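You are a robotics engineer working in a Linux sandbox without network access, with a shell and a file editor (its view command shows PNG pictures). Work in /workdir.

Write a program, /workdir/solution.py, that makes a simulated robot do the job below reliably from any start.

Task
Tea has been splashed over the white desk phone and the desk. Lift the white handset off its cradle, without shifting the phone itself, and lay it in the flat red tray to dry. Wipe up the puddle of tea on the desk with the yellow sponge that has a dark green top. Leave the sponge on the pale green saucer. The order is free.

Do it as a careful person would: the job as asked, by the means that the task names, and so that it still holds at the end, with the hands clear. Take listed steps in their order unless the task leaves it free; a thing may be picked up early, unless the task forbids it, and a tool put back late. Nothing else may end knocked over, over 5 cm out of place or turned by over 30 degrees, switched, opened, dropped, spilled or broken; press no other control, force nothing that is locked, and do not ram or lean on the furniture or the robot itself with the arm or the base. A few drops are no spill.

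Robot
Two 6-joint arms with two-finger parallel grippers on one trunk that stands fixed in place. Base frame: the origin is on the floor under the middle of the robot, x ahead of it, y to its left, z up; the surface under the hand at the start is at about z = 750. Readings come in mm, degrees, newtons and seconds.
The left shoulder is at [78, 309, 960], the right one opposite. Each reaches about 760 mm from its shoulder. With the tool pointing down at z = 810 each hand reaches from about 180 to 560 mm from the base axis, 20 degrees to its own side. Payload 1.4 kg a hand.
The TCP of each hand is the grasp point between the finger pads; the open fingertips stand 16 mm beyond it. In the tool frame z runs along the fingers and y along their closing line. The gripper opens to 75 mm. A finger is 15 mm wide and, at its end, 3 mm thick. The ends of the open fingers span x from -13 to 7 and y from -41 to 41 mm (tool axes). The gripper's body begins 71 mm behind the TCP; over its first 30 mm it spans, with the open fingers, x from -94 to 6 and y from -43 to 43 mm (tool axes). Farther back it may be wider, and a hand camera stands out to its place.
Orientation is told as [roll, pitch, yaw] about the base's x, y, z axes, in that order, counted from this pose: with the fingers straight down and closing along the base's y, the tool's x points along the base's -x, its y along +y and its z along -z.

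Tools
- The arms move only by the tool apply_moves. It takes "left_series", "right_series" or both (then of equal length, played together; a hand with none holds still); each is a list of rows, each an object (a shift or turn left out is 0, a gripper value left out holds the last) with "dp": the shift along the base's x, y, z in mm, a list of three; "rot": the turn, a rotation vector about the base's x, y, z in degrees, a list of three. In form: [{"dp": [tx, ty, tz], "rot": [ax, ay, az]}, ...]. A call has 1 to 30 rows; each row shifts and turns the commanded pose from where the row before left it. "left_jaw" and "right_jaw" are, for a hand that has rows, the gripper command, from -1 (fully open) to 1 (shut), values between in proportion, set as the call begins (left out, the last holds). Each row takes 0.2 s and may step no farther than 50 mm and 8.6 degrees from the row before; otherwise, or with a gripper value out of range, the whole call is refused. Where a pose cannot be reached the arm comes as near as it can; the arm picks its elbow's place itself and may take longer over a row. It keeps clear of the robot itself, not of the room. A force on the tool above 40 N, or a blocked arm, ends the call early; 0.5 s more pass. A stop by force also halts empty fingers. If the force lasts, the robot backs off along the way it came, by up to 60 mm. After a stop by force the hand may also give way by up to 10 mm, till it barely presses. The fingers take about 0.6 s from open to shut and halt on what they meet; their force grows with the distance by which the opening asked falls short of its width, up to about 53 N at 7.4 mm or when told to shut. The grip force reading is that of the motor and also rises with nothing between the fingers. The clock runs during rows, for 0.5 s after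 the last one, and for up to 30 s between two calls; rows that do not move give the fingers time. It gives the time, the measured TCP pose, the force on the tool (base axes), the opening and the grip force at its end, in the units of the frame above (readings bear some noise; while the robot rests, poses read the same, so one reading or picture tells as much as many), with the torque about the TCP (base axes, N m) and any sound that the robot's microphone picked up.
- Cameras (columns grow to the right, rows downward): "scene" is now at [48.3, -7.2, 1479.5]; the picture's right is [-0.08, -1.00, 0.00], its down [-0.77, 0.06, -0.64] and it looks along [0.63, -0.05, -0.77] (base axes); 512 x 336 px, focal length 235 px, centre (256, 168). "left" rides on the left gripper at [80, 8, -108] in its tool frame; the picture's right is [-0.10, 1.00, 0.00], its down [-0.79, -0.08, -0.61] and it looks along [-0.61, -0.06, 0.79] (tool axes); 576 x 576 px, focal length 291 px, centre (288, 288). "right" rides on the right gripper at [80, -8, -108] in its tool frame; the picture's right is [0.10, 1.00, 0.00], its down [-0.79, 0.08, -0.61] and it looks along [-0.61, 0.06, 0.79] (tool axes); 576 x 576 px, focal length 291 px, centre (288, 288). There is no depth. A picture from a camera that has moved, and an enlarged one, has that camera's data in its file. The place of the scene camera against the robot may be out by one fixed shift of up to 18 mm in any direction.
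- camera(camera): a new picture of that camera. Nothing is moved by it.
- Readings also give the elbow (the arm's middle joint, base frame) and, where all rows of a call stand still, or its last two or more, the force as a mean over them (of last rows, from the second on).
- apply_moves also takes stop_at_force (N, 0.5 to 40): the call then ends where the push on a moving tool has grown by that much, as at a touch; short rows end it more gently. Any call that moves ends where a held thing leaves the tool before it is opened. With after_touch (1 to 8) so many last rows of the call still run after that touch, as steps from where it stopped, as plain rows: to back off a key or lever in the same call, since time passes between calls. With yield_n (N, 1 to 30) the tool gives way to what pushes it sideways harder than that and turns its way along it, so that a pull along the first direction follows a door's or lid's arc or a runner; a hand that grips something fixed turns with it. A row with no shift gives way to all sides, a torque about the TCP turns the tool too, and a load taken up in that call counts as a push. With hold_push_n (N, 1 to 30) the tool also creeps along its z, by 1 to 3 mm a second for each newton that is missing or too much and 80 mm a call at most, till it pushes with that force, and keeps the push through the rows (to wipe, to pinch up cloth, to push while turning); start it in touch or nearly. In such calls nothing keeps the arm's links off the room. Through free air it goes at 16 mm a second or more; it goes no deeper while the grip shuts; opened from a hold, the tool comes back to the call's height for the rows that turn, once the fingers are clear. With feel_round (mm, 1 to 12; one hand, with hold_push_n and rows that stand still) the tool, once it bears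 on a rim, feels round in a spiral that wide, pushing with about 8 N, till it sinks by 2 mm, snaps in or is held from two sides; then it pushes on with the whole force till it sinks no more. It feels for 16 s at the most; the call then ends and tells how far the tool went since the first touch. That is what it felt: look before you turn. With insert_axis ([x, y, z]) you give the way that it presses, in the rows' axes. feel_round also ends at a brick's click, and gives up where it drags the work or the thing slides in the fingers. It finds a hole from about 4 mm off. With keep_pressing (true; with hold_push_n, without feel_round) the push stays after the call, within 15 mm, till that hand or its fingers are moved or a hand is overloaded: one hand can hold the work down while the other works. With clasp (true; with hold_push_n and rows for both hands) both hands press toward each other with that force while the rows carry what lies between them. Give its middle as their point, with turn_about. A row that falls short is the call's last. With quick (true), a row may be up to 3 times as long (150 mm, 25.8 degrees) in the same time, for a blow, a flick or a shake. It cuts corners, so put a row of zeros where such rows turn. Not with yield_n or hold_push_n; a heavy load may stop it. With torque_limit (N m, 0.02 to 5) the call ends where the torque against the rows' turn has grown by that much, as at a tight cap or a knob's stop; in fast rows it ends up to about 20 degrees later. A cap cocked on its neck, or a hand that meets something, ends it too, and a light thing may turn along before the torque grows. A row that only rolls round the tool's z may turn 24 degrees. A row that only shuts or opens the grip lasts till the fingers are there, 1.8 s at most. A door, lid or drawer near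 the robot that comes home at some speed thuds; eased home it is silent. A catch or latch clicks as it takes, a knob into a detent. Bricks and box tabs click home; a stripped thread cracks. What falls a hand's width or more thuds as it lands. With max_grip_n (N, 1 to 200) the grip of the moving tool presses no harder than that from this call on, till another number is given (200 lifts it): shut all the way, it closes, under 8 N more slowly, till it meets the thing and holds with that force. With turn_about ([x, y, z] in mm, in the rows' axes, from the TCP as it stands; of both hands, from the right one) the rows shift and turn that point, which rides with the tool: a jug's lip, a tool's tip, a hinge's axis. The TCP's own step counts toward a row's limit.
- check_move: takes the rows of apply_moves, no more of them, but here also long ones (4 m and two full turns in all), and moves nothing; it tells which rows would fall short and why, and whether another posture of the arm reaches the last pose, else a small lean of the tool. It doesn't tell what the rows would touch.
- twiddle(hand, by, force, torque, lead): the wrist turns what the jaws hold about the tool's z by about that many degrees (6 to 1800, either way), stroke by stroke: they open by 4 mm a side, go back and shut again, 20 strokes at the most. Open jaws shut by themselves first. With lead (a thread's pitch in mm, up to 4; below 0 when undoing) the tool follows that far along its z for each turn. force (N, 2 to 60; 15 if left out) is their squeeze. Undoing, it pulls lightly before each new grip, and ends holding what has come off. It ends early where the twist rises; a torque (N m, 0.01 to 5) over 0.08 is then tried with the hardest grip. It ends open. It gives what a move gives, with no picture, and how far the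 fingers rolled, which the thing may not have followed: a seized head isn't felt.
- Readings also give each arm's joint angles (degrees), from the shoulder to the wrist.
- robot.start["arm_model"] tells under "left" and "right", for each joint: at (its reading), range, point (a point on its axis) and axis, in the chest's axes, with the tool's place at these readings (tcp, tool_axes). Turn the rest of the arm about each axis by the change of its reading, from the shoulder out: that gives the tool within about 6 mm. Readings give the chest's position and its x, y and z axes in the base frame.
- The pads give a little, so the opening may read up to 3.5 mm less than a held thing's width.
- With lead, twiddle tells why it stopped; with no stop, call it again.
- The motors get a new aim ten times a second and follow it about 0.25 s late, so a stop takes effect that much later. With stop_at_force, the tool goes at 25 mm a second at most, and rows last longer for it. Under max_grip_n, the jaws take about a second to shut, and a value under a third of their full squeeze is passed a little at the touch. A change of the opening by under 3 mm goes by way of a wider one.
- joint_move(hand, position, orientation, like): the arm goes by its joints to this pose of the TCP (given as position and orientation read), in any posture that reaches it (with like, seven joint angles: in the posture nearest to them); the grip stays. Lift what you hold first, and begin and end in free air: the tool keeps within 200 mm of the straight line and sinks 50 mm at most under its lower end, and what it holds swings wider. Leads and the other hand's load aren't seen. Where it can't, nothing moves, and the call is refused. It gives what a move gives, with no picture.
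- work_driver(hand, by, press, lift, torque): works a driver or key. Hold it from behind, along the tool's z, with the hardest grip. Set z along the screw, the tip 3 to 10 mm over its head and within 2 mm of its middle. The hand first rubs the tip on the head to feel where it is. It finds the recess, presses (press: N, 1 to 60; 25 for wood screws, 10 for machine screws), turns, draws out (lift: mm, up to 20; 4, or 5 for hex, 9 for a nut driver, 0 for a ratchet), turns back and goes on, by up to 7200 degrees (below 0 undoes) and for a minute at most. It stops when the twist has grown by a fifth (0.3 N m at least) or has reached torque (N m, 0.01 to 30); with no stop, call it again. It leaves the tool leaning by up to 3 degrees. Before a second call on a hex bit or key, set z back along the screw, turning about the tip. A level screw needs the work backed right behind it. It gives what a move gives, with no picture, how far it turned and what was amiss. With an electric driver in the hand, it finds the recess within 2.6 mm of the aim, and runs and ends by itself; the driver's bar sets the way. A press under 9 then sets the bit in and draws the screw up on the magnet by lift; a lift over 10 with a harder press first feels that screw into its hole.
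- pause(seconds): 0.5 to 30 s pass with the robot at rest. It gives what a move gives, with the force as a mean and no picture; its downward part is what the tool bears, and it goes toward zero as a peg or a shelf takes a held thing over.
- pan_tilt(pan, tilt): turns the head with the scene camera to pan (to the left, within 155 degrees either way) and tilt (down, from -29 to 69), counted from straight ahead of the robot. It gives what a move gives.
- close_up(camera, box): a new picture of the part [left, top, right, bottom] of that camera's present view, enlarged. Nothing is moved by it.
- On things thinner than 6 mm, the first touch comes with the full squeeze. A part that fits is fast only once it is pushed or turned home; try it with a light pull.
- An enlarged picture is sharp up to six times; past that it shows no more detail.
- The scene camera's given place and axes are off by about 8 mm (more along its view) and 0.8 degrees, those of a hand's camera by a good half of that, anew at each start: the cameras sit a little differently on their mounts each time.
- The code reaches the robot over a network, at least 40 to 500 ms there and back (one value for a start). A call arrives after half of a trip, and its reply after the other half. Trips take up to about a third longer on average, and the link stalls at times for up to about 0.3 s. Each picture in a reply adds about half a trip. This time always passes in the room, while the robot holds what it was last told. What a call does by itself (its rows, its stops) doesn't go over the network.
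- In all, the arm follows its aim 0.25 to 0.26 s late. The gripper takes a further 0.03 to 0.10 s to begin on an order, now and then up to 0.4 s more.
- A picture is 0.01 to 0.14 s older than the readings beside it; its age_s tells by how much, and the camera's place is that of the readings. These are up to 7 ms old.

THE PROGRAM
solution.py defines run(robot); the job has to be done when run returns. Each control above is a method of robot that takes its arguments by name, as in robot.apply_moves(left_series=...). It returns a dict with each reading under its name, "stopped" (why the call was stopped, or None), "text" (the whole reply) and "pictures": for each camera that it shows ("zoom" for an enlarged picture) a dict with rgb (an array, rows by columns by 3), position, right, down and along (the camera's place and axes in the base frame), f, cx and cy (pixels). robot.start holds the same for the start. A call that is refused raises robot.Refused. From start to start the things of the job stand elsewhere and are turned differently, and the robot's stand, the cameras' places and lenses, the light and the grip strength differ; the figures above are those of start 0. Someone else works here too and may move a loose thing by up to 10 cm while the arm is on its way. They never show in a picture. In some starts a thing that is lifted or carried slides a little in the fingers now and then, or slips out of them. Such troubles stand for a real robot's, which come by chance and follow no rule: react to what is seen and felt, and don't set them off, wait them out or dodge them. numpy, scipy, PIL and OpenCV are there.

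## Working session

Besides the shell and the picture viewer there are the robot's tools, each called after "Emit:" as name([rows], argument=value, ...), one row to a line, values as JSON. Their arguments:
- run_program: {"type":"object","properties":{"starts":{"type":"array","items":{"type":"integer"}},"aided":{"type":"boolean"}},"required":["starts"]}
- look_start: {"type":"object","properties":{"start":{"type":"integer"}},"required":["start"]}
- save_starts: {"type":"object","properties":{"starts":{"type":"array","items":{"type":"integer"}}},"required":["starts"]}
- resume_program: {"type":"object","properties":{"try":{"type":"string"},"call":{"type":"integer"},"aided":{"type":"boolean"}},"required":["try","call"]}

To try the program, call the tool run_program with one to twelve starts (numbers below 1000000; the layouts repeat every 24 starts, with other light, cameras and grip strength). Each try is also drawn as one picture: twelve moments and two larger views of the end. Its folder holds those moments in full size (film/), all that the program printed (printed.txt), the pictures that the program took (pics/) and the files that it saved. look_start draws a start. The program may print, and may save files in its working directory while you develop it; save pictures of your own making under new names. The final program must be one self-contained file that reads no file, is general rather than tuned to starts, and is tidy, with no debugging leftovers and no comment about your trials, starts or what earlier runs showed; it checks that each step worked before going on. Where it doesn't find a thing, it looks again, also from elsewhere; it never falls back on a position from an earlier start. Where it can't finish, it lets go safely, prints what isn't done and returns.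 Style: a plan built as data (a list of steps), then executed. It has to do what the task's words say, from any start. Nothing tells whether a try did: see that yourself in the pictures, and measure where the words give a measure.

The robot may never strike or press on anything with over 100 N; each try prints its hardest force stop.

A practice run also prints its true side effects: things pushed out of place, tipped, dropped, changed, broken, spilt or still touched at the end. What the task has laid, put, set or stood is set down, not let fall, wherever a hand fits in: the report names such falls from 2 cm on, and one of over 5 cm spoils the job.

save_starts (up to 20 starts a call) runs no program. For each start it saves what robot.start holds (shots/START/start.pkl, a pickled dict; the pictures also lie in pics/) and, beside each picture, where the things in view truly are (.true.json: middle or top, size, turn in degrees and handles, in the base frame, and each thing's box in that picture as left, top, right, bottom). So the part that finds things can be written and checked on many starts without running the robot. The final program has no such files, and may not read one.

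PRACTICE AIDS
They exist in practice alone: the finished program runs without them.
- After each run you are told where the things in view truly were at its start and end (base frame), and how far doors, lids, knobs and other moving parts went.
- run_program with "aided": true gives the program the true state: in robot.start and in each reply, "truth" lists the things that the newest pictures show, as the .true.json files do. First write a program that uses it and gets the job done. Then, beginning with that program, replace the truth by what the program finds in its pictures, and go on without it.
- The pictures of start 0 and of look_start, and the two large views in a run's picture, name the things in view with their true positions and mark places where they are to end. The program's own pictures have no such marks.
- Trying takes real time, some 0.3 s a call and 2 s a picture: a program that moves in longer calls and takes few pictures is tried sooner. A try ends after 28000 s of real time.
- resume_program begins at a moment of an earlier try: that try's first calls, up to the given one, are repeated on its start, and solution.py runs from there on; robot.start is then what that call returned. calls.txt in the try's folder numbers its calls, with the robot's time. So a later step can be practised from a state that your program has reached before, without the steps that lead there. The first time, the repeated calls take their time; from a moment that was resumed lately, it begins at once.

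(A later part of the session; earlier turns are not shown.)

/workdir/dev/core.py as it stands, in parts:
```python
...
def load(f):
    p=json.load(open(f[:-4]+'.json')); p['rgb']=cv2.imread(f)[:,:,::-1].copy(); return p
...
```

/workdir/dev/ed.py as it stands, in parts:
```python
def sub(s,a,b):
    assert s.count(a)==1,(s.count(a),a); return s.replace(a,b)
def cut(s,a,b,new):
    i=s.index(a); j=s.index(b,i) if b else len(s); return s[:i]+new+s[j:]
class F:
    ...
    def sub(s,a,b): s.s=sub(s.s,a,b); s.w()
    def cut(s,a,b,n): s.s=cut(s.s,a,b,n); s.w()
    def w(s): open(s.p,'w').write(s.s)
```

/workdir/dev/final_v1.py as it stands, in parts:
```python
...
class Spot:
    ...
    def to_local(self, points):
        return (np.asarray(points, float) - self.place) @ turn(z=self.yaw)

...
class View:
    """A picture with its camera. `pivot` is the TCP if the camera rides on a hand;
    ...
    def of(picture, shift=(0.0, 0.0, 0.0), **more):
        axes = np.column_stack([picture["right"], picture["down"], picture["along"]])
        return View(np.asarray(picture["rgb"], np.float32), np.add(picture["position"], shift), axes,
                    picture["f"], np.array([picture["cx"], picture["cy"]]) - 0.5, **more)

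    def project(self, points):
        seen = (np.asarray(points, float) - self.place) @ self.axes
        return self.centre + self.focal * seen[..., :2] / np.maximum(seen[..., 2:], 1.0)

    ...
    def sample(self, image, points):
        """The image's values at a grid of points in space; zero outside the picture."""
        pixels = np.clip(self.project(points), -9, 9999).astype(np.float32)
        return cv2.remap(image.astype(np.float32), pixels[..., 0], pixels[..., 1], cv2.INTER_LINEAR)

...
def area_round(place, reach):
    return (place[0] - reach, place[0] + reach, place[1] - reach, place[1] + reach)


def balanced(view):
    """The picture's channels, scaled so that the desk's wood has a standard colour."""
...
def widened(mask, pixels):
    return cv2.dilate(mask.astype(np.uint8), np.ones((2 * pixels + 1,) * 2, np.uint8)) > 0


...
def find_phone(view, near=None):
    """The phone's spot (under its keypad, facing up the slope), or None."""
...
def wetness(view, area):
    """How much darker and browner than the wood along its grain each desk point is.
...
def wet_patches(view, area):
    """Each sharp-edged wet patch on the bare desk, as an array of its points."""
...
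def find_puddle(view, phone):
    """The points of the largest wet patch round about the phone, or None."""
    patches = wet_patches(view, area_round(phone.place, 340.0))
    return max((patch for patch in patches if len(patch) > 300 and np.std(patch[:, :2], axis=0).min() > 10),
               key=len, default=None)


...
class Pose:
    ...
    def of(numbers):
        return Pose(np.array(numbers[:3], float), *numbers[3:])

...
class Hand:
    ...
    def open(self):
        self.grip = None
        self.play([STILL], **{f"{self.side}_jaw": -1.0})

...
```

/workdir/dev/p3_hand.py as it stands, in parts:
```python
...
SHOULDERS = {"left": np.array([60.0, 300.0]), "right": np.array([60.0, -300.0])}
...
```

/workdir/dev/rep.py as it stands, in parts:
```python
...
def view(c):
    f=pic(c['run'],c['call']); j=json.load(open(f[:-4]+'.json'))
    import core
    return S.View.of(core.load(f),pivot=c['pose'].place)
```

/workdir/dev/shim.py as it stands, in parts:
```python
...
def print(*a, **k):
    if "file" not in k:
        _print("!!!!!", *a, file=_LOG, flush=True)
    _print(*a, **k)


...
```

```bash
cd /workdir && cat > dev/x_probe_pre.py <<'EOF'
import json, numpy as np, importlib.util
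from PIL import Image
spec=importlib.util.spec_from_file_location('S','/workdir/dev/final_v1.py'); S=importlib.util.module_from_spec(spec)
import sys; sys.modules['S']=S; spec.loader.exec_module(S)
for n in ('006','021'):
    p=f'runs/027_start1015/pics/{n}_zoom'
    j=json.load(open(p+'.json')); j['rgb']=np.array(Image.open(p+'.png').convert('RGB'))
    v=S.View.of(j); ph=S.find_phone(v); pu=S.find_puddle(v,ph); print(repr(pu.mean(0)))
EOF
python3 dev/x_probe_pre.py
```

```text
array([401.09646537, 422.07223835, 750.        ])
array([406.27882414,  38.44595818, 750.        ])
```

```bash
cd /workdir && cat > dev/x_probe_pre.py <<'EOF'
import json, numpy as np, importlib.util, cv2
from PIL import Image
spec=importlib.util.spec_from_file_location('S','/workdir/dev/final_v1.py'); S=importlib.util.module_from_spec(spec)
import sys; sys.modules['S']=S; spec.loader.exec_module(S)
ims=[]
for n in ('006','021'):
    p=f'runs/027_start1015/pics/{n}_zoom'
    j=json.load(open(p+'.json')); j['rgb']=np.array(Image.open(p+'.png').convert('RGB'))
    v=S.View.of(j); ph=S.find_phone(v); print(ph)
    im=cv2.resize(j['rgb'],None,fx=2,fy=2,interpolation=cv2.INTER_CUBIC)
    for pa in S.wet_patches(v,S.area_round(ph.place,340.)):
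        if len(pa)>50:
            print(len(pa),pa.mean(0),pa[:,:2].std(0))
            h=cv2.convexHull(((v.project(pa)+.5)*2).astype(np.int32)); cv2.polylines(im,[h],True,(255,0,255),1)
    ims.append(im)
Image.fromarray(np.vstack(ims)).save('dev/a.png')
EOF
python3 dev/x_probe_pre.py
```

```text
Spot(place=array([555.76702309, 122.57807493, 750.        ]), yaw=np.float64(4.274317172201618))
170 [237.23761132  80.7192514  750.        ] [8.99553907 7.51023293]
1542 [401.09646537 422.07223835 750.        ] [39.47113611 20.56411705]
1460 [406.60948884  38.37259548 750.        ] [18.72599408 26.00340278]
57 [525.69684765 403.38509247 750.        ] [2.75209425 6.61587298]
322 [647.12106035 405.32962772 750.        ] [19.26423324  6.62156373]
61 [740.75062964 409.59446837 750.        ] [2.55106409 8.03780372]
60 [ 787.90035642 -195.88859174  750.        ] [ 2.52630604 12.83415582]
100 [885.60702309 122.85807493 750.        ] [5.32676262 6.32468181]
Spot(place=array([555.69106904, 122.57793097, 750.        ]), yaw=np.float64(4.348970540326987))
340 [231.7204808 238.3367545 750.       ] [10.6312118  11.23547736]
173 [237.11303436  80.55480959 750.        ] [9.6260114  7.47709702]
1224 [385.27930433 426.64819241 750.        ] [25.2897017  20.31657051]
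1470 [406.27882414  38.44595818 750.        ] [18.83093741 25.98956354]
303 [465.74387432 403.22479566 750.        ] [15.86485365  6.71759782]
57 [525.6208936  403.38494852 750.        ] [2.75209425 6.61587298]
321 [648.35773571 405.61842941 750.        ] [19.36735646  6.56633383]
56 [ 788.11964047 -197.17206903  750.        ] [ 2.06031501 11.24444307]
```

View /workdir/dev/a.png

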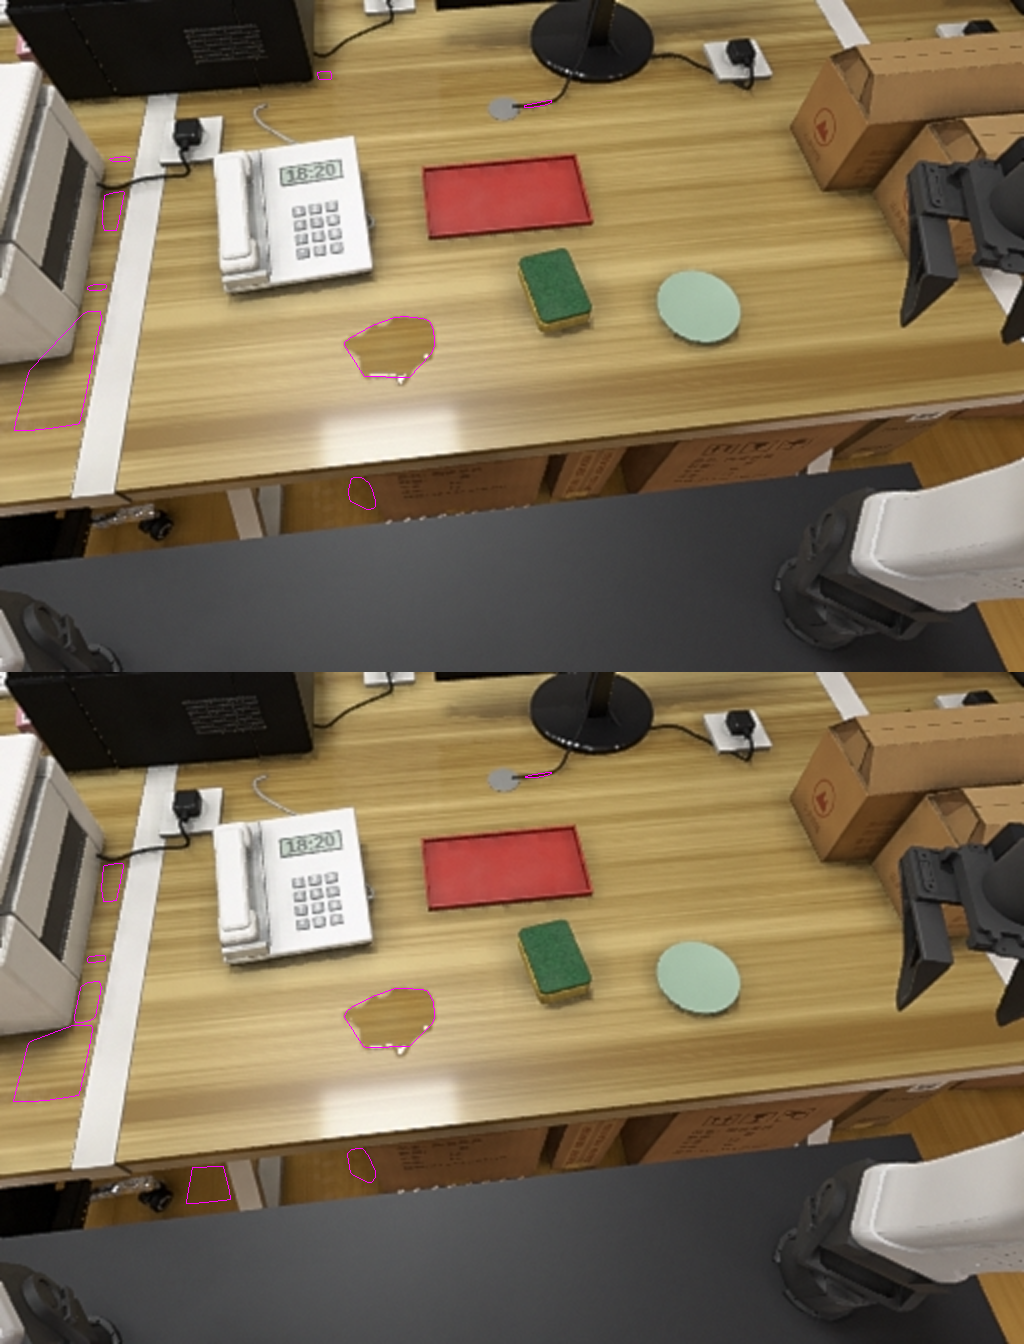

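```bash
cd /workdir && cat > dev/t30.py <<'EOF'
# features of every large wet patch in all survey pictures
import json, glob, sys, pickle, numpy as np, importlib.util, cv2, multiprocessing as mp
from PIL import Image
from scipy import ndimage
cv2.setNumThreads(1)
spec=importlib.util.spec_from_file_location('S','/workdir/dev/final_v1.py'); S=importlib.util.module_from_spec(spec)
sys.modules['S']=S; spec.loader.exec_module(S)
def load(p):
    j=json.load(open(p[:-4]+'.json')); j['rgb']=np.array(Image.open(p).convert('RGB')); return S.View.of(j)
def pics():
    out=[]
    for d in sorted(glob.glob('runs/0*')):
        z=sorted(glob.glob(d+'/pics/0[01]*_zoom.png'))[:3]
        for p in z:
            j=json.load(open(p[:-4]+'.json'))
            if j['f']<420 and int(p.split('/')[-1][:3])<=12: out.append(p)
    return out
def one(p):
    v=load(p); ph=S.find_phone(v)
    if ph is None: return p,None,[]
    grid,wet,bare=S.wetness(v,S.area_round(ph.place,340.))
    r,g,b=S.balanced(v); ratio=v.sample(b/r,grid)
    labels,count=ndimage.label(ndimage.binary_opening(wet>0.17,np.ones((2,2))))
    res=[]
    for l in np.nonzero(np.bincount(labels.ravel())>150)[0][1:]:
        patch=ndimage.binary_fill_holes(labels==l)
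        rim=S.widened(patch,3)&~S.widened(patch,1); edge=patch&S.widened(~patch,2)
        pts=grid[patch]
        res.append(dict(n=len(pts),mid=pts.mean(0)[:2],rel=ph.to_local(pts.mean(0))[:2],std=pts[:,:2].std(0),bare=bare[rim].mean(),con=np.median(wet[edge])-np.median(wet[rim]),
             pale=np.mean(ratio[rim]>0.8),inner=np.median(ratio[patch]),wet=np.median(wet[patch])))
    return p,(ph.place,ph.yaw),res
if __name__=='__main__':
    ps=pics(); print(len(ps))
    with mp.Pool(2) as P: res=P.map(one,ps)
    pickle.dump(res,open('dev/t30.pkl','wb'))
EOF
time timeout 570 python3 dev/t30.py
```

```text
90
real	2m8.909s
user	3m39.641s
sys	0m22.812s
```

```bash
cd /workdir && cat > dev/t31.py <<'EOF'
import pickle, numpy as np
np.set_printoptions(precision=2,suppress=True,linewidth=200)
res=pickle.load(open('dev/t30.pkl','rb'))
T=[];F=[]
for p,ph,rs in res:
    if ph is None: print('no phone',p); continue
    t=[r for r in rs if np.linalg.norm(r['rel']-[-155,-72])<30]
    if len(t)!=1: print('true patches',len(t),p,[(r['n'],r['rel']) for r in t])
    for r in rs:
        (T if any(r is x for x in t) else F).append((p,r))
def row(r): return np.r_[r['n'],r['mid'],r['rel'],r['std'],r['bare'],r['con'],r['pale'],r['inner'],r['wet']]
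print('n mid rel std bare con pale inner wet')
A=np.array([row(r) for p,r in T]); print(len(A)); print(np.percentile(A,[0,5,50,95,100],axis=0))
ok=[(p,r) for p,r in F if r['n']>300 and r['std'].min()>10 and r['bare']>0.7 and r['con']>0.14]
print(len(F),len(ok))
for p,r in sorted(ok,key=lambda x:-x[1]['n'])[:25]: print(p[5:-9].replace('/pics',''),row(r))
EOF
python3 dev/t31.py
```

```text
n mid rel std bare con pale inner wet
90
[[1164.    327.69  -21.49 -166.22  -82.96   16.39   24.77    0.83    0.28    0.02    0.5     0.31]
 [1255.45  347.43  -17.91 -164.46  -77.28   17.19   25.53    0.88    0.3     0.03    0.51    0.33]
 [1499.    391.68   41.75 -158.79  -74.46   19.21   26.24    0.98    0.36    0.06    0.52    0.47]
 [1604.3   406.4   104.94 -153.13  -71.69   19.95   27.13    1.      0.4     0.23    0.56    0.5 ]
 [1681.    410.28  112.71 -151.63  -71.12   20.4    27.59    1.      0.41    0.29    0.58    0.5 ]]
371 26
027_start1015/006 [1542.    401.1   422.07 -131.92  310.19   39.47   20.56    0.76    0.24    0.21    0.58    0.26]
026_start1010/012 [1354.    370.66  493.19 -143.7   316.55   29.1    18.09    0.71    0.25    0.14    0.6     0.29]
023_start7/006 [1265.    368.45  439.99 -149.27  316.83   25.76   18.34    0.77    0.25    0.16    0.59    0.27]
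024_start42/006 [1230.    383.27  432.39 -150.52  318.61   25.68   18.45    0.78    0.26    0.17    0.58    0.29]
026_start1012/006 [1204.    367.34  440.81 -152.96  320.32   26.18   17.79    0.7     0.26    0.19    0.58    0.29]
025_start64/012 [1192.    383.21  497.53 -155.16  325.17   28.39   15.97    0.82    0.24    0.13    0.59    0.3 ]
023_start7/009 [1180.    374.12  439.96 -147.87  317.69   25.63   18.64    0.77    0.22    0.16    0.58    0.27]
027_start1016/009 [1077.    382.75  383.58 -153.96  318.13   26.24   19.01    0.73    0.21    0.18    0.57    0.28]
022_start20/009 [1032.    374.14  427.69 -153.54  319.42   26.37   17.87    0.76    0.2     0.14    0.57    0.27]
026_start1008/006 [ 902.    385.91  444.02 -139.45  319.27   21.7    17.41    0.77    0.17    0.22    0.58    0.25]
022_start19/006 [ 868.    354.91  442.   -167.16  323.13   16.61   18.15    0.88    0.16    0.12    0.59    0.29]
022_start19/009 [ 773.    354.46  440.88 -166.75  323.32   16.03   19.28    0.84    0.19    0.17    0.59    0.27]
023_start1/009 [ 768.    353.76  413.22 -170.84  323.13   17.14   15.54    0.78    0.15    0.24    0.57    0.27]
024_start44/009 [ 760.    371.04  443.62 -169.22  323.78   17.41   16.62    0.83    0.17    0.17    0.58    0.27]
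024_start44/006 [ 757.    371.17  440.84 -170.02  323.58   17.37   16.64    0.82    0.17    0.16    0.58    0.27]
027_start1013/006 [700.   383.6  383.58 -93.22 303.99  28.07  14.36   0.73   0.25   0.28   0.59   0.26]
025_start53/009 [696.   391.35 376.36 -95.04 305.59  27.48  13.62   0.77   0.22   0.28   0.59   0.24]
026_start1009/009 [ 673.    354.58  376.37 -167.35  320.02   14.32   17.43    0.91    0.18    0.1     0.57    0.27]
024_start29/006 [558.   362.3  359.87 -93.7  293.41  25.82  10.05   0.79   0.22   0.26   0.61   0.23]
027_start1015/012 [468.   453.29 413.22 -86.49 292.67  23.72  11.57   0.81   0.24   0.12   0.6    0.26]
027_start1017/006 [ 456.    396.93  432.18 -114.23  310.85   11.4    18.42    0.72    0.26    0.16    0.58    0.28]
025_start58/006 [ 425.    231.12  244.36 -312.81  144.16   11.18   13.28    0.7     0.26    0.03    0.31    0.28]
025_start51/012 [ 389.    234.28  253.93 -313.22  154.93   10.49   12.76    0.7     0.27    0.01    0.31    0.3 ]
022_start22/012 [ 358.    229.99  283.74 -314.48  131.6    10.52   11.52    0.71    0.27    0.      0.31    0.29]
025_start51/006 [ 356.    229.01  236.47 -313.95  142.46   10.54   11.89    0.71    0.25    0.05    0.3     0.3 ]
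```

```bash
cd /workdir && cat dev/ed.py; cat dev/fk.py; cat > dev/e47.py <<'EOF'
from ed import F
f=F('p2_desk')
f.sub('''    bare = view.sample(~covered, grid) > 0.99
    changes = []
    for channel in (red, blue):
        light = np.log(view.sample(channel, grid) + 5.0)
        rows = [np.median(row[ok]) if ok.any() else 0.0 for row, ok in zip(light, bare)]
        light = np.where(bare, light, np.array(rows)[:, None])
''','''    bare = view.sample(~covered, grid) > 0.99
    wood = bare & (view.sample(masks["white"], grid) < 0.01)    # beside pale things, dry wood would seem dark
    changes = []
    for channel in (red, blue):
        light = np.log(view.sample(channel, grid) + 5.0)
        rows = [np.median(row[ok]) if ok.any() else 0.0 for row, ok in zip(light, wood)]
        light = np.where(wood, light, np.array(rows)[:, None])
''')
EOF

```

```text
def sub(s,a,b):
    assert s.count(a)==1,(s.count(a),a); return s.replace(a,b)
def cut(s,a,b,new):
    i=s.index(a); j=s.index(b,i) if b else len(s); return s[:i]+new+s[j:]
class F:
    def __init__(s,p): s.p='/workdir/dev/'+p+'.py'; s.s=open(s.p).read()
    def sub(s,a,b): s.s=sub(s.s,a,b); s.w()
    def cut(s,a,b,n): s.s=cut(s.s,a,b,n); s.w()
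    def w(s): open(s.p,'w').write(s.s)
"""finds.pkl access"""
from rep import *
import pickle
np.set_printoptions(precision=1,suppress=True,linewidth=200)
TH={t.name:t for t in (S.SPONGE,S.SAUCER,S.TRAY,S.HANDSET)}
TN={'sponge':'sponge','saucer':'saucer','tray':'void card tray','handset':'cordless phone handset'}
def un(x):
    if isinstance(x,tuple) and x and isinstance(x[0],str):
        if x[0]=='View': return S.View(cv2.imdecode(np.frombuffer(x[1],np.uint8),1).astype(np.float32),*x[2:])
        if x[0]=='Spot': return S.Spot(x[1],x[2])
        if x[0]=='Thing': return TH[x[1]]
    return x
def finds(run,fn=None,thing=None,hand=None):
    with open(f'runs/{run}/finds.pkl','rb') as f:
        while True:
            try: d=pickle.load(f)
            except EOFError: return
            if fn and d['fn']!=fn: continue
            if thing and d['a'][1]!=('Thing',thing): continue
            if hand is not None and (d['a'][0][6] is not None)!=hand: continue
            d['a']=[un(x) for x in d['a']]; d['k']={k:un(x) for k,x in d['k'].items()}; d['r']=un(d['r']); d['run']=run
            yield d
def runs(): return [r.split('/')[1] for r in sorted(glob.glob('runs/*/finds.pkl'))]
def overlay(v,thing,spots=()):
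    m=S.colour_masks(v); mask,hidden=m[thing.colour],m['hidden']
    im=v.rgb.copy(); e=mask&~cv2.erode(mask.astype(np.uint8),np.ones((3,3))).astype(bool); im[e]=[0,255,0]; im[hidden]=im[hidden]*.6+[0,0,70]
    return np.ascontiguousarray(np.clip(im,0,255).astype(np.uint8)[:,:,::-1])
```

```bash
cd /workdir && cat > dev/e47.py <<'EOF'
from ed import F
f=F('p2_desk')
f.sub('''    changes = []
    for channel in (red, blue):
        light = np.log(view.sample(channel, grid) + 5.0)
        rows = [np.median(row[ok]) if ok.any() else 0.0 for row, ok in zip(light, bare)]
        light = np.where(bare, light, np.array(rows)[:, None])
        grain = np.array([ndimage.median_filter(row, 131, mode="reflect") for row in light])
        changes.append(grain - light)
''','''    wood = bare & (view.sample(masks["white"], grid) < 0.01)    # next to pale things, dry wood would seem dark
    changes = []
    for channel in (red, blue):
        light = np.log(view.sample(channel, grid) + 5.0)
        rows = np.array([[np.median(row[ok]) if ok.any() else 0.0] for row, ok in zip(light, wood)])
        grain = np.array([ndimage.median_filter(row, 131, mode="reflect") for row in np.where(wood, light, rows)])
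        changes.append(np.where(bare, grain - light, 0.0))
''')
f.sub('''    """The points of the largest wet patch round about the phone, or None."""
    patches = wet_patches(view, area_round(phone.place, 340.0))
    return max((patch for patch in patches if len(patch) > 300 and np.std(patch[:, :2], axis=0).min() > 10),
               key=len, default=None)
''','''    """The points of the largest wet patch near the phone that the right hand can wipe, or None."""
    patches = [patch for patch in wet_patches(view, area_round(phone.place, 340.0))
               if len(patch) > 300 and np.std(patch[:, :2], axis=0).min() > 10
               and np.linalg.norm(patch[:, :2].mean(axis=0) - SHOULDERS["right"]) < FULL_REACH]
    return max(patches, key=len, default=None)
''')
f=F('p3_hand')
f.sub('''SHOULDERS = {"left": np.array([60.0, 300.0]), "right": np.array([60.0, -300.0])}
''','')
f=F('p1_see')
f.sub('''UP = np.array([0.0, 0.0, 1.0])
''','''SHOULDERS = {"left": np.array([60.0, 300.0]), "right": np.array([60.0, -300.0])}
EASY_REACH, FULL_REACH = 520.0, 630.0       # from a shoulder, along the desk
UP = np.array([0.0, 0.0, 1.0])
''')
f=F('p4_job')
f.sub('HANDIEST_PLACE, EASY_REACH = (380.0, -20.0), 520.0','HANDIEST_PLACE = (380.0, -20.0)')
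EOF
python3 dev/e47.py && cat dev/p1_see.py dev/p2_desk.py dev/p3_hand.py dev/p4_job.py > dev/cand.py && sed -i 's#dev/final_v1.py#dev/cand.py#' dev/t30.py && timeout 500 python3 dev/t30.py && python3 dev/t31.py; head -20 dev/rep.py
```

```text
90
n mid rel std bare con pale inner wet
90
[[ 795.    334.74  -22.65 -166.04  -86.31   12.86   25.48    0.85    0.26    0.02    0.5     0.32]
 [1038.4   351.23  -18.58 -164.38  -79.62   15.46   25.65    0.91    0.3     0.02    0.51    0.35]
 [1486.    391.85   41.83 -158.57  -74.46   19.03   26.42    0.98    0.36    0.06    0.52    0.47]
 [1597.3   406.58  104.92 -152.2   -71.75   19.71   27.21    1.      0.4     0.14    0.55    0.5 ]
 [1675.    410.5   112.71 -144.69  -71.12   20.23   28.14    1.      0.41    0.21    0.57    0.5 ]]
344 25
027_start1015/006 [1518.    401.79  421.84 -131.25  309.91   39.34   20.56    0.77    0.24    0.21    0.58    0.26]
023_start7/006 [1484.    383.    435.86 -135.01  311.8    37.78   18.93    0.8     0.23    0.18    0.59    0.26]
023_start7/009 [1459.    388.51  435.65 -133.79  312.47   38.05   19.07    0.8     0.23    0.17    0.58    0.25]
026_start1010/012 [1293.    370.5   493.37 -143.84  316.73   27.66   18.02    0.73    0.24    0.13    0.59    0.28]
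024_start42/006 [1223.    384.1   432.06 -149.72  318.22   25.88   18.47    0.79    0.26    0.16    0.58    0.29]
026_start1012/006 [1170.    369.17  440.65 -151.15  320.02   25.74   17.95    0.71    0.26    0.18    0.58    0.29]
025_start64/012 [1138.    385.53  497.32 -152.86  324.78   27.61   15.96    0.83    0.25    0.14    0.59    0.29]
022_start13/012 [1104.    371.66  502.35 -148.27  319.     25.6    16.16    0.74    0.24    0.03    0.6     0.27]
022_start20/009 [1103.    378.7   426.16 -149.09  317.6    29.43   17.82    0.76    0.24    0.17    0.57    0.26]
026_start1008/006 [ 889.    385.82  444.15 -139.54  319.4    21.85   17.4     0.77    0.15    0.21    0.58    0.25]
022_start19/006 [ 834.    356.21  441.82 -165.88  322.84   15.92   18.3     0.88    0.17    0.13    0.59    0.29]
027_start1016/009 [ 776.    369.68  385.91 -166.85  321.32   16.27   18.83    0.85    0.2     0.2     0.57    0.28]
024_start47/009 [ 767.    435.96  389.88 -100.    309.67   30.32   14.61    0.72    0.25    0.33    0.57    0.27]
023_start1/009 [ 756.    353.86  413.11 -170.74  323.02   16.88   15.53    0.78    0.17    0.25    0.57    0.27]
024_start44/009 [ 752.    371.46  443.32 -168.82  323.45   17.17   16.57    0.84    0.21    0.16    0.58    0.27]
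024_start44/006 [ 743.    371.48  440.79 -169.71  323.52   17.02   16.75    0.81    0.2     0.16    0.58    0.27]
022_start21/012 [729.   385.96 479.47 -96.83 303.96  26.64  14.48   0.72   0.26   0.26   0.6    0.29]
026_start1009/009 [ 667.    354.52  376.49 -167.39  320.14   14.31   17.36    0.91    0.19    0.1     0.57    0.27]
022_start20/012 [431.   444.24 414.18 -90.55 303.18  23.7   11.26   0.85   0.23   0.03   0.6    0.24]
025_start58/006 [ 416.    231.12  244.83 -312.78  144.62   11.19   13.02    0.7     0.25    0.01    0.31    0.26]
023_start8/009 [ 392.    219.39  206.59 -315.87  154.45   10.02   13.42    0.7     0.27    0.07    0.3     0.3 ]
025_start51/006 [ 351.    228.82  236.64 -314.13  142.64   10.47   11.88    0.71    0.25    0.05    0.3     0.29]
027_start1014/009 [ 342.    223.7   256.48 -315.74  109.83   10.05   11.88    0.7     0.22    0.09    0.31    0.24]
022_start22/012 [ 340.    229.87  284.48 -314.54  132.34   10.22   11.14    0.71    0.26    0.      0.31    0.28]
023_start7/006 [ 337.    216.85  255.46 -312.04  142.06   10.27   12.21    0.72    0.2     0.      0.32    0.23]
"""Rebuild the hand-camera finder calls of past runs from their logs."""
import sys,re,glob,json,numpy as np,cv2
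sys.path.insert(0,'dev')
from pic import pic
def lib():
    g={'__name__':'sol'}
    import types
    m=types.ModuleType('sol'); sys.modules['sol']=m
    exec(compile(''.join(open(f'dev/{p}.py').read() for p in('p1_see','p2_desk','p3_hand','p4_job')),'sol','exec'),m.__dict__)
    return m
S=lib()
def load(f):
    j=json.load(open(f[:-4]+'.json')); j=j.get('camera',j) if isinstance(j.get('camera'),dict) else j
    import core
    return core.load(f)
def nums(s): return np.array([float(x) for x in re.findall(r'-?\d+\.?\d*',s)])
def cases(run):
    out=[];pose={};gap={};cur=None
    for l in open(f'runs/{run}/log.txt'):
        m=re.match(r'(\d+) apply_moves (left|right)_series.*-> t[\d.]+ (\[.*?\]) (\[.*?\]) F.* gap([\d.]+)',l)
```

```bash
cd /workdir && cat > dev/e48.py <<'EOF'
from ed import F
f=F('p2_desk')
f.cut('''    wood = bare & (view.sample(masks["white"]''','''    wet = np.minimum(changes[1]''','''    changes = []
    for channel in (red, blue):
        light = np.log(view.sample(channel, grid) + 5.0)
        rows = [np.median(row[ok]) if ok.any() else 0.0 for row, ok in zip(light, bare)]
        light = np.where(bare, light, np.array(rows)[:, None])
        grain = np.array([ndimage.median_filter(row, 131, mode="reflect") for row in light])
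        changes.append(grain - light)
''')
EOF
python3 dev/e48.py && cat dev/p1_see.py dev/p2_desk.py dev/p3_hand.py dev/p4_job.py > dev/cand.py && diff dev/final_v1.py dev/cand.py; cat > dev/t32.py <<'EOF'
from t30 import *
rows=[]
for p in ('runs/027_start1015/pics/006_zoom.png','runs/026_start1010/pics/012_zoom.png'):
    v=load(p); ph=S.find_phone(v)
    grid,wet,bare=S.wetness(v,S.area_round(ph.place,340.))
    top=v.sample(v.rgb,grid); w=np.dstack([wet*500]*3); w[~bare]=[0,0,160]
    rows.append(cv2.resize(np.hstack([top[::-1,::-1],w[::-1,::-1]])[130:],None,fx=1.7,fy=1.7))
Image.fromarray(np.clip(np.vstack(rows),0,255).astype(np.uint8)).save('dev/a.png')
EOF
python3 dev/t32.py
```

```text
20a21,22
> SHOULDERS = {"left": np.array([60.0, 300.0]), "right": np.array([60.0, -300.0])}
> EASY_REACH, FULL_REACH = 520.0, 630.0       # from a shoulder, along the desk
457,460c459,463
<     """The points of the largest wet patch round about the phone, or None."""
<     patches = wet_patches(view, area_round(phone.place, 340.0))
<     return max((patch for patch in patches if len(patch) > 300 and np.std(patch[:, :2], axis=0).min() > 10),
<                key=len, default=None)
---
>     """The points of the largest wet patch near the phone that the right hand can wipe, or None."""
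>     patches = [patch for patch in wet_patches(view, area_round(phone.place, 340.0))
>                if len(patch) > 300 and np.std(patch[:, :2], axis=0).min() > 10
>                and np.linalg.norm(patch[:, :2].mean(axis=0) - SHOULDERS["right"]) < FULL_REACH]
>     return max(patches, key=len, default=None)
504d506
< SHOULDERS = {"left": np.array([60.0, 300.0]), "right": np.array([60.0, -300.0])}
837c839
< HANDIEST_PLACE, EASY_REACH = (380.0, -20.0), 520.0
---
> HANDIEST_PLACE = (380.0, -20.0)
```

View /workdir/dev/a.png

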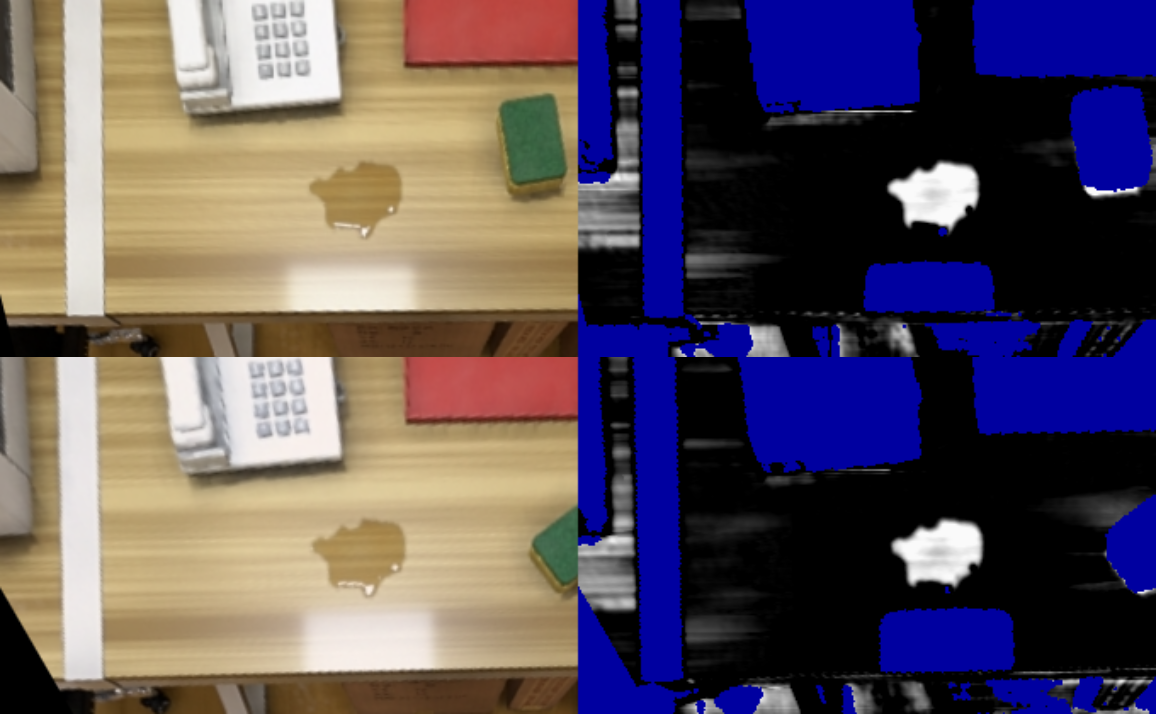

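```bash
cd /workdir && cat > dev/t33.py <<'EOF'
from t30 import *
def one(p):
    v=load(p); ph=S.find_phone(v)
    c=[pa for pa in S.wet_patches(v,S.area_round(ph.place,340.)) if len(pa)>300 and pa[:,:2].std(0).min()>10]
    pu=S.find_puddle(v,ph)
    reach=lambda pa: np.linalg.norm(pa[:,:2].mean(0)-S.SHOULDERS['right'])
    true=lambda pa: np.linalg.norm(ph.to_local(pa.mean(0))[:2]-[-158,-75])<20
    return true(pu),len(pu),reach(pu),[(len(pa),reach(pa)) for pa in c if not true(pa)]
if __name__=='__main__':
    with mp.Pool(2) as P: res=P.map(one,pics())
    print('right',sum(r[0] for r in res),'of',len(res),'least size',min(r[1] for r in res),'farthest',max(r[2] for r in res))
    f=np.array(sum([r[3] for r in res],[]))
    print('false within reach: largest',f[f[:,1]<S.FULL_REACH][:,0].max(),' nearest false one over 450 points',f[f[:,0]>450][:,1].min())
EOF
timeout 560 python3 dev/t33.py
```

```text
right 90 of 90 least size 1164 farthest 530.1180070977099
false within reach: largest 425.0  nearest false one over 450 points 725.8166494446984
```

```bash
cd /workdir && cp dev/cand.py solution.py && cp solution.py dev/final_v2.py && python3 dev/lint.py
```

```text
unused def run
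check 642     def open(self):
check 652         self.open()
check 829     hand.open()
1212 lines
```

Emit:
run_program(starts=[1018,1019,1020,1021,1022])

```text
start 1018: the program ran to its end; ended at 201 s after 144 calls; force stops 0; side effects: none; picture: runs/028_start1018/film.png
truly, at the start (base frame, mm): cordless phone handset middle [569.0, 225.0, 811.0], turned -87.0 degrees; void card tray bed top [600.0, -120.0, 754.0], turned -90.0 degrees; sponge middle [396.0, -100.0, 766.0]; saucer middle [454.0, -325.0, 756.0], turned -49.0 degrees; white printer scanner lid middle [570.0, 558.0, 921.0], turned to -0.0 degrees (shut 0.0, open 80.0); void card tray middle [600.0, -120.0, 756.0], turned -90.0 degrees; white printer middle [568.0, 578.0, 841.0], turned -178.0 degrees; desk phone hash key middle [518.0, 105.0, 784.0], slid to -0.0 (shut 0.0, open 2.0); desk phone nine key middle [537.0, 106.0, 788.0], slid to -0.0 (shut 0.0, open 2.0); desk phone zero key middle [517.0, 126.0, 783.0], slid to -0.0 (shut 0.0, open 2.0); desk phone six key middle [556.0, 107.0, 792.0], slid to -0.0 (shut 0.0, open 2.0); desk phone eight key middle [536.0, 127.0, 788.0], slid to -0.0 (shut 0.0, open 2.0); desk phone three key middle [575.0, 109.0, 797.0], slid to -0.0 (shut 0.0, open 2.0); desk phone five key middle [555.0, 128.0, 792.0], slid to -0.0 (shut 0.0, open 2.0); desk phone star key middle [516.0, 147.0, 783.0], slid to -0.0 (shut 0.0, open 2.0); desk phone seven key middle [535.0, 148.0, 787.0], slid to -0.0 (shut 0.0, open 2.0)
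truly, at the end (base frame, mm): cordless phone handset middle [606.0, -117.0, 772.0], turned 1.0 degrees; void card tray bed top [600.0, -120.0, 754.0], turned -90.0 degrees; sponge middle [455.0, -325.0, 778.0]; saucer middle [454.0, -325.0, 756.0], turned -49.0 degrees; white printer scanner lid middle [570.0, 558.0, 921.0], turned to -0.0 degrees (shut 0.0, open 80.0); white printer middle [568.0, 578.0, 841.0], turned -178.0 degrees; gift box cord handle middle [422.0, -755.0, 891.0], turned to 138.0 degrees (shut -25.0, open 138.0)
truly, parts that move: white printer scanner lid turns from 0 (shut) to 80 (open) degrees: -0 at the start, -0 to -0 on the way, -0 at the end; desk phone hash key slides from 0 (shut) to 2 (open) mm: -0 at the start, -0 to -0 on the way, -0 at the end; desk phone nine key slides from 0 (shut) to 2 (open) mm: -0 at the start, -0 to -0 on the way, -0 at the end; desk phone zero key slides from 0 (shut) to 2 (open) mm: -0 at the start, -0 to -0 on the way, -0 at the end; desk phone six key slides from 0 (shut) to 2 (open) mm: -0 at the start, -0 to -0 on the way, -0 at the end; desk phone eight key slides from 0 (shut) to 2 (open) mm: -0 at the start, -0 to -0 on the way, -0 at the end; desk phone three key slides from 0 (shut) to 2 (open) mm: -0 at the start, -0 to -0 on the way, -0 at the end; desk phone five key slides from 0 (shut) to 2 (open) mm: -0 at the start, -0 to -0 on the way, -0 at the end

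start 1019: the program ran to its end; ended at 203 s after 145 calls; force stops 0; side effects: none; picture: runs/028_start1019/film.png
truly, at the start (base frame, mm): cordless phone handset middle [569.0, 225.0, 811.0], turned -87.0 degrees; void card tray bed top [600.0, -120.0, 754.0], turned -90.0 degrees; sponge middle [409.0, -141.0, 766.0]; saucer middle [523.0, -354.0, 756.0], turned -153.0 degrees; white printer scanner lid middle [570.0, 558.0, 921.0], turned to -0.0 degrees (shut 0.0, open 80.0); white printer middle [568.0, 578.0, 841.0], turned -178.0 degrees; void card tray middle [600.0, -120.0, 756.0], turned -90.0 degrees; white printer cord middle [689.0, 358.0, 762.0]; desk phone star key middle [516.0, 147.0, 783.0], slid to -0.0 (shut 0.0, open 2.0); desk phone seven key middle [535.0, 148.0, 787.0], slid to -0.0 (shut 0.0, open 2.0); desk phone four key middle [553.0, 149.0, 791.0], slid to -0.0 (shut 0.0, open 2.0); desk phone zero key middle [517.0, 126.0, 783.0], slid to -0.0 (shut 0.0, open 2.0); desk phone one key middle [572.0, 151.0, 796.0], slid to -0.0 (shut 0.0, open 2.0); desk phone eight key middle [536.0, 127.0, 788.0], slid to -0.0 (shut 0.0, open 2.0); desk phone middle [578.0, 160.0, 787.0], turned -87.0 degrees; desk phone hash key middle [518.0, 105.0, 784.0], slid to -0.0 (shut 0.0, open 2.0)
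truly, at the end (base frame, mm): cordless phone handset middle [600.0, -122.0, 772.0], turned -1.0 degrees; void card tray bed top [600.0, -120.0, 754.0], turned -90.0 degrees; sponge middle [526.0, -353.0, 778.0]; saucer middle [523.0, -354.0, 756.0], turned -153.0 degrees; white printer scanner lid middle [570.0, 558.0, 921.0], turned to -0.0 degrees (shut 0.0, open 80.0); white printer middle [568.0, 578.0, 841.0], turned -178.0 degrees
truly, parts that move: white printer scanner lid turns from 0 (shut) to 80 (open) degrees: -0 at the start, -0 to -0 on the way, -0 at the end; desk phone star key slides from 0 (shut) to 2 (open) mm: -0 at the start, -0 to -0 on the way, -0 at the end; desk phone seven key slides from 0 (shut) to 2 (open) mm: -0 at the start, -0 to -0 on the way, -0 at the end; desk phone four key slides from 0 (shut) to 2 (open) mm: -0 at the start, -0 to -0 on the way, -0 at the end; desk phone zero key slides from 0 (shut) to 2 (open) mm: -0 at the start, -0 to -0 on the way, -0 at the end; desk phone one key slides from 0 (shut) to 2 (open) mm: -0 at the start, -0 to -0 on the way, -0 at the end; desk phone eight key slides from 0 (shut) to 2 (open) mm: -0 at the start, -0 to -0 on the way, -0 at the end; desk phone hash key slides from 0 (shut) to 2 (open) mm: -0 at the start, -0 to -0 on the way, -0 at the end

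start 1020: the program ran to its end; ended at 251 s after 166 calls; force stops 0; side effects: none; picture: runs/028_start1020/film.png
truly, at the start (base frame, mm): cordless phone handset middle [519.0, 275.0, 811.0], turned -87.0 degrees; void card tray bed top [550.0, -70.0, 754.0], turned -90.0 degrees; sponge middle [245.0, -89.0, 766.0]; saucer middle [359.0, -281.0, 756.0], turned -59.0 degrees; white printer scanner lid middle [520.0, 608.0, 921.0], turned to -0.0 degrees (shut 0.0, open 80.0); white printer middle [518.0, 628.0, 841.0], turned -178.0 degrees; void card tray middle [550.0, -70.0, 756.0], turned -90.0 degrees; desk phone hash key middle [468.0, 155.0, 784.0], slid to -0.0 (shut 0.0, open 2.0); white printer cord middle [639.0, 408.0, 762.0]; desk phone nine key middle [487.0, 156.0, 788.0], slid to -0.0 (shut 0.0, open 2.0); desk phone star key middle [466.0, 197.0, 783.0], slid to -0.0 (shut 0.0, open 2.0); desk phone six key middle [506.0, 158.0, 792.0], slid to -0.0 (shut 0.0, open 2.0); desk phone seven key middle [485.0, 198.0, 787.0], slid to -0.0 (shut 0.0, open 2.0); desk phone three key middle [525.0, 159.0, 797.0], slid to -0.0 (shut 0.0, open 2.0); desk phone zero key middle [467.0, 176.0, 783.0], slid to -0.0 (shut 0.0, open 2.0); desk phone four key middle [503.0, 199.0, 791.0], slid to -0.0 (shut 0.0, open 2.0)
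truly, at the end (base frame, mm): cordless phone handset middle [549.0, -70.0, 772.0], turned 0.0 degrees; void card tray bed top [550.0, -70.0, 754.0], turned -90.0 degrees; sponge middle [361.0, -279.0, 778.0]; saucer middle [359.0, -281.0, 756.0], turned -59.0 degrees; gift box cord handle middle [372.0, -705.0, 891.0], turned to 138.0 degrees (shut -25.0, open 138.0); white printer scanner lid middle [520.0, 608.0, 921.0], turned to -0.0 degrees (shut 0.0, open 80.0); white printer middle [518.0, 628.0, 841.0], turned -178.0 degrees; desk phone star key middle [466.0, 197.0, 783.0], slid to -0.0 (shut 0.0, open 2.0); gift box middle [435.0, -706.0, 838.0], turned -91.0 degrees; desk phone seven key middle [484.0, 198.0, 787.0], slid to -0.0 (shut 0.0, open 2.0); desk phone zero key middle [467.0, 176.0, 783.0], slid to -0.0 (shut 0.0, open 2.0); desk phone four key middle [503.0, 199.0, 791.0], slid to -0.0 (shut 0.0, open 2.0); desk phone eight key middle [486.0, 177.0, 788.0], slid to -0.0 (shut 0.0, open 2.0); desk phone hash key middle [468.0, 155.0, 784.0], slid to -0.0 (shut 0.0, open 2.0); desk phone one key middle [522.0, 201.0, 796.0], slid to -0.0 (shut 0.0, open 2.0); desk phone five key middle [505.0, 178.0, 792.0], slid to -0.0 (shut 0.0, open 2.0)
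truly, parts that move: white printer scanner lid turns from 0 (shut) to 80 (open) degrees: -0 at the start, -0 to -0 on the way, -0 at the end; desk phone hash key slides from 0 (shut) to 2 (open) mm: -0 at the start, -0 to -0 on the way, -0 at the end; desk phone nine key slides from 0 (shut) to 2 (open) mm: -0 at the start, -0 to -0 on the way, -0 at the end; desk phone star key slides from 0 (shut) to 2 (open) mm: -0 at the start, -0 to -0 on the way, -0 at the end; desk phone six key slides from 0 (shut) to 2 (open) mm: -0 at the start, -0 to -0 on the way, -0 at the end; desk phone seven key slides from 0 (shut) to 2 (open) mm: -0 at the start, -0 to -0 on the way, -0 at the end; desk phone three key slides from 0 (shut) to 2 (open) mm: -0 at the start, -0 to -0 on the way, -0 at the end; desk phone zero key slides from 0 (shut) to 2 (open) mm: -0 at the start, -0 to -0 on the way, -0 at the end

start 1021: the program ran to its end; ended at 322 s after 242 calls; force stops 0; side effects: none; picture: runs/028_start1021/film.png
truly, at the start (base frame, mm): cordless phone handset middle [569.0, 275.0, 811.0], turned -87.0 degrees; void card tray bed top [600.0, -70.0, 754.0], turned -90.0 degrees; sponge middle [337.0, -109.0, 766.0]; saucer middle [434.0, -297.0, 756.0], turned 70.0 degrees; white printer scanner lid middle [570.0, 608.0, 921.0], turned to -0.0 degrees (shut 0.0, open 80.0); white printer middle [568.0, 628.0, 841.0], turned -178.0 degrees; void card tray middle [600.0, -70.0, 756.0], turned -90.0 degrees; desk phone hash key middle [518.0, 155.0, 784.0], slid to -0.0 (shut 0.0, open 2.0); desk phone star key middle [516.0, 197.0, 783.0], slid to -0.0 (shut 0.0, open 2.0); desk phone nine key middle [537.0, 156.0, 788.0], slid to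 -0.0 (shut 0.0, open 2.0); desk phone seven key middle [535.0, 198.0, 787.0], slid to -0.0 (shut 0.0, open 2.0); desk phone six key middle [556.0, 157.0, 792.0], slid to -0.0 (shut 0.0, open 2.0); white printer cord middle [689.0, 408.0, 762.0]; desk phone zero key middle [517.0, 176.0, 783.0], slid to -0.0 (shut 0.0, open 2.0); desk phone four key middle [553.0, 199.0, 791.0], slid to -0.0 (shut 0.0, open 2.0); desk phone eight key middle [536.0, 177.0, 788.0], slid to -0.0 (shut 0.0, open 2.0)
truly, at the end (base frame, mm): cordless phone handset middle [584.0, -78.0, 772.0], turned -3.0 degrees; void card tray bed top [582.0, -74.0, 754.0], turned -93.0 degrees; sponge middle [437.0, -294.0, 778.0]; saucer middle [434.0, -297.0, 756.0], turned 70.0 degrees; white printer scanner lid middle [570.0, 608.0, 921.0], turned to -0.0 degrees (shut 0.0, open 80.0); white printer middle [568.0, 628.0, 841.0], turned -178.0 degrees; gift box middle [485.0, -706.0, 838.0], turned -91.0 degrees; desk phone star key middle [516.0, 197.0, 783.0], slid to -0.0 (shut 0.0, open 2.0); desk phone seven key middle [534.0, 198.0, 787.0], slid to -0.0 (shut 0.0, open 2.0); desk phone zero key middle [517.0, 176.0, 783.0], slid to -0.0 (shut 0.0, open 2.0)
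truly, parts that move: white printer scanner lid turns from 0 (shut) to 80 (open) degrees: -0 at the start, -0 to -0 on the way, -0 at the end; desk phone hash key slides from 0 (shut) to 2 (open) mm: -0 at the start, -0 to -0 on the way, -0 at the end; desk phone star key slides from 0 (shut) to 2 (open) mm: -0 at the start, -0 to -0 on the way, -0 at the end; desk phone nine key slides from 0 (shut) to 2 (open) mm: -0 at the start, -0 to -0 on the way, -0 at the end; desk phone seven key slides from 0 (shut) to 2 (open) mm: -0 at the start, -0 to -0 on the way, -0 at the end; desk phone six key slides from 0 (shut) to 2 (open) mm: -0 at the start, -0 to -0 on the way, -0 at the end; desk phone zero key slides from 0 (shut) to 2 (open) mm: -0 at the start, -0 to -0 on the way, -0 at the end; desk phone four key slides from 0 (shut) to 2 (open) mm: -0 at the start, -0 to -0 on the way, -0 at the end
Trouble: the right hand does not hold the handset

start 1022: the program ran to its end; ended at 208 s after 158 calls; force stops 0; side effects: none; picture: runs/028_start1022/film.png
truly, at the start (base frame, mm): cordless phone handset middle [569.0, 225.0, 811.0], turned -87.0 degrees; void card tray bed top [600.0, -120.0, 754.0], turned -90.0 degrees; sponge middle [333.0, -91.0, 766.0]; saucer middle [368.0, -361.0, 756.0], turned 180.0 degrees; white printer scanner lid middle [570.0, 558.0, 921.0], turned to -0.0 degrees (shut 0.0, open 80.0); white printer middle [568.0, 578.0, 841.0], turned -178.0 degrees; void card tray middle [600.0, -120.0, 756.0], turned -90.0 degrees; desk phone hash key middle [518.0, 105.0, 784.0], slid to -0.0 (shut 0.0, open 2.0); white printer cord middle [689.0, 358.0, 762.0]; desk phone nine key middle [537.0, 106.0,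 788.0], slid to -0.0 (shut 0.0, open 2.0); desk phone star key middle [516.0, 147.0, 783.0], slid to -0.0 (shut 0.0, open 2.0); desk phone seven key middle [535.0, 148.0, 787.0], slid to -0.0 (shut 0.0, open 2.0); desk phone six key middle [556.0, 107.0, 792.0], slid to -0.0 (shut 0.0, open 2.0); desk phone zero key middle [517.0, 126.0, 783.0], slid to -0.0 (shut 0.0, open 2.0); desk phone four key middle [553.0, 149.0, 791.0], slid to -0.0 (shut 0.0, open 2.0); desk phone eight key middle [536.0, 127.0, 788.0], slid to -0.0 (shut 0.0, open 2.0)
truly, at the end (base frame, mm): cordless phone handset middle [593.0, -119.0, 772.0], turned -3.0 degrees; void card tray bed top [600.0, -120.0, 754.0], turned -90.0 degrees; sponge middle [371.0, -362.0, 778.0]; saucer middle [368.0, -361.0, 756.0], turned 180.0 degrees; white printer scanner lid middle [570.0, 558.0, 921.0], turned to -0.0 degrees (shut 0.0, open 80.0); white printer middle [568.0, 578.0, 841.0], turned -178.0 degrees; desk phone star key middle [515.0, 146.0, 783.0], slid to -0.0 (shut 0.0, open 2.0)
truly, parts that move: white printer scanner lid turns from 0 (shut) to 80 (open) degrees: -0 at the start, -0 to -0 on the way, -0 at the end; desk phone hash key slides from 0 (shut) to 2 (open) mm: -0 at the start, -0 to -0 on the way, -0 at the end; desk phone nine key slides from 0 (shut) to 2 (open) mm: -0 at the start, -0 to -0 on the way, -0 at the end; desk phone star key slides from 0 (shut) to 2 (open) mm: -0 at the start, -0 to -0 on the way, -0 at the end; desk phone seven key slides from 0 (shut) to 2 (open) mm: -0 at the start, -0 to -0 on the way, -0 at the end; desk phone six key slides from 0 (shut) to 2 (open) mm: -0 at the start, -0 to -0 on the way, -0 at the end; desk phone zero key slides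 from 0 (shut) to 2 (open) mm: -0 at the start, -0 to -0 on the way, -0 at the end; desk phone four key slides from 0 (shut) to 2 (open) mm: -0 at the start, -0 to -0 on the way, -0 at the end
```

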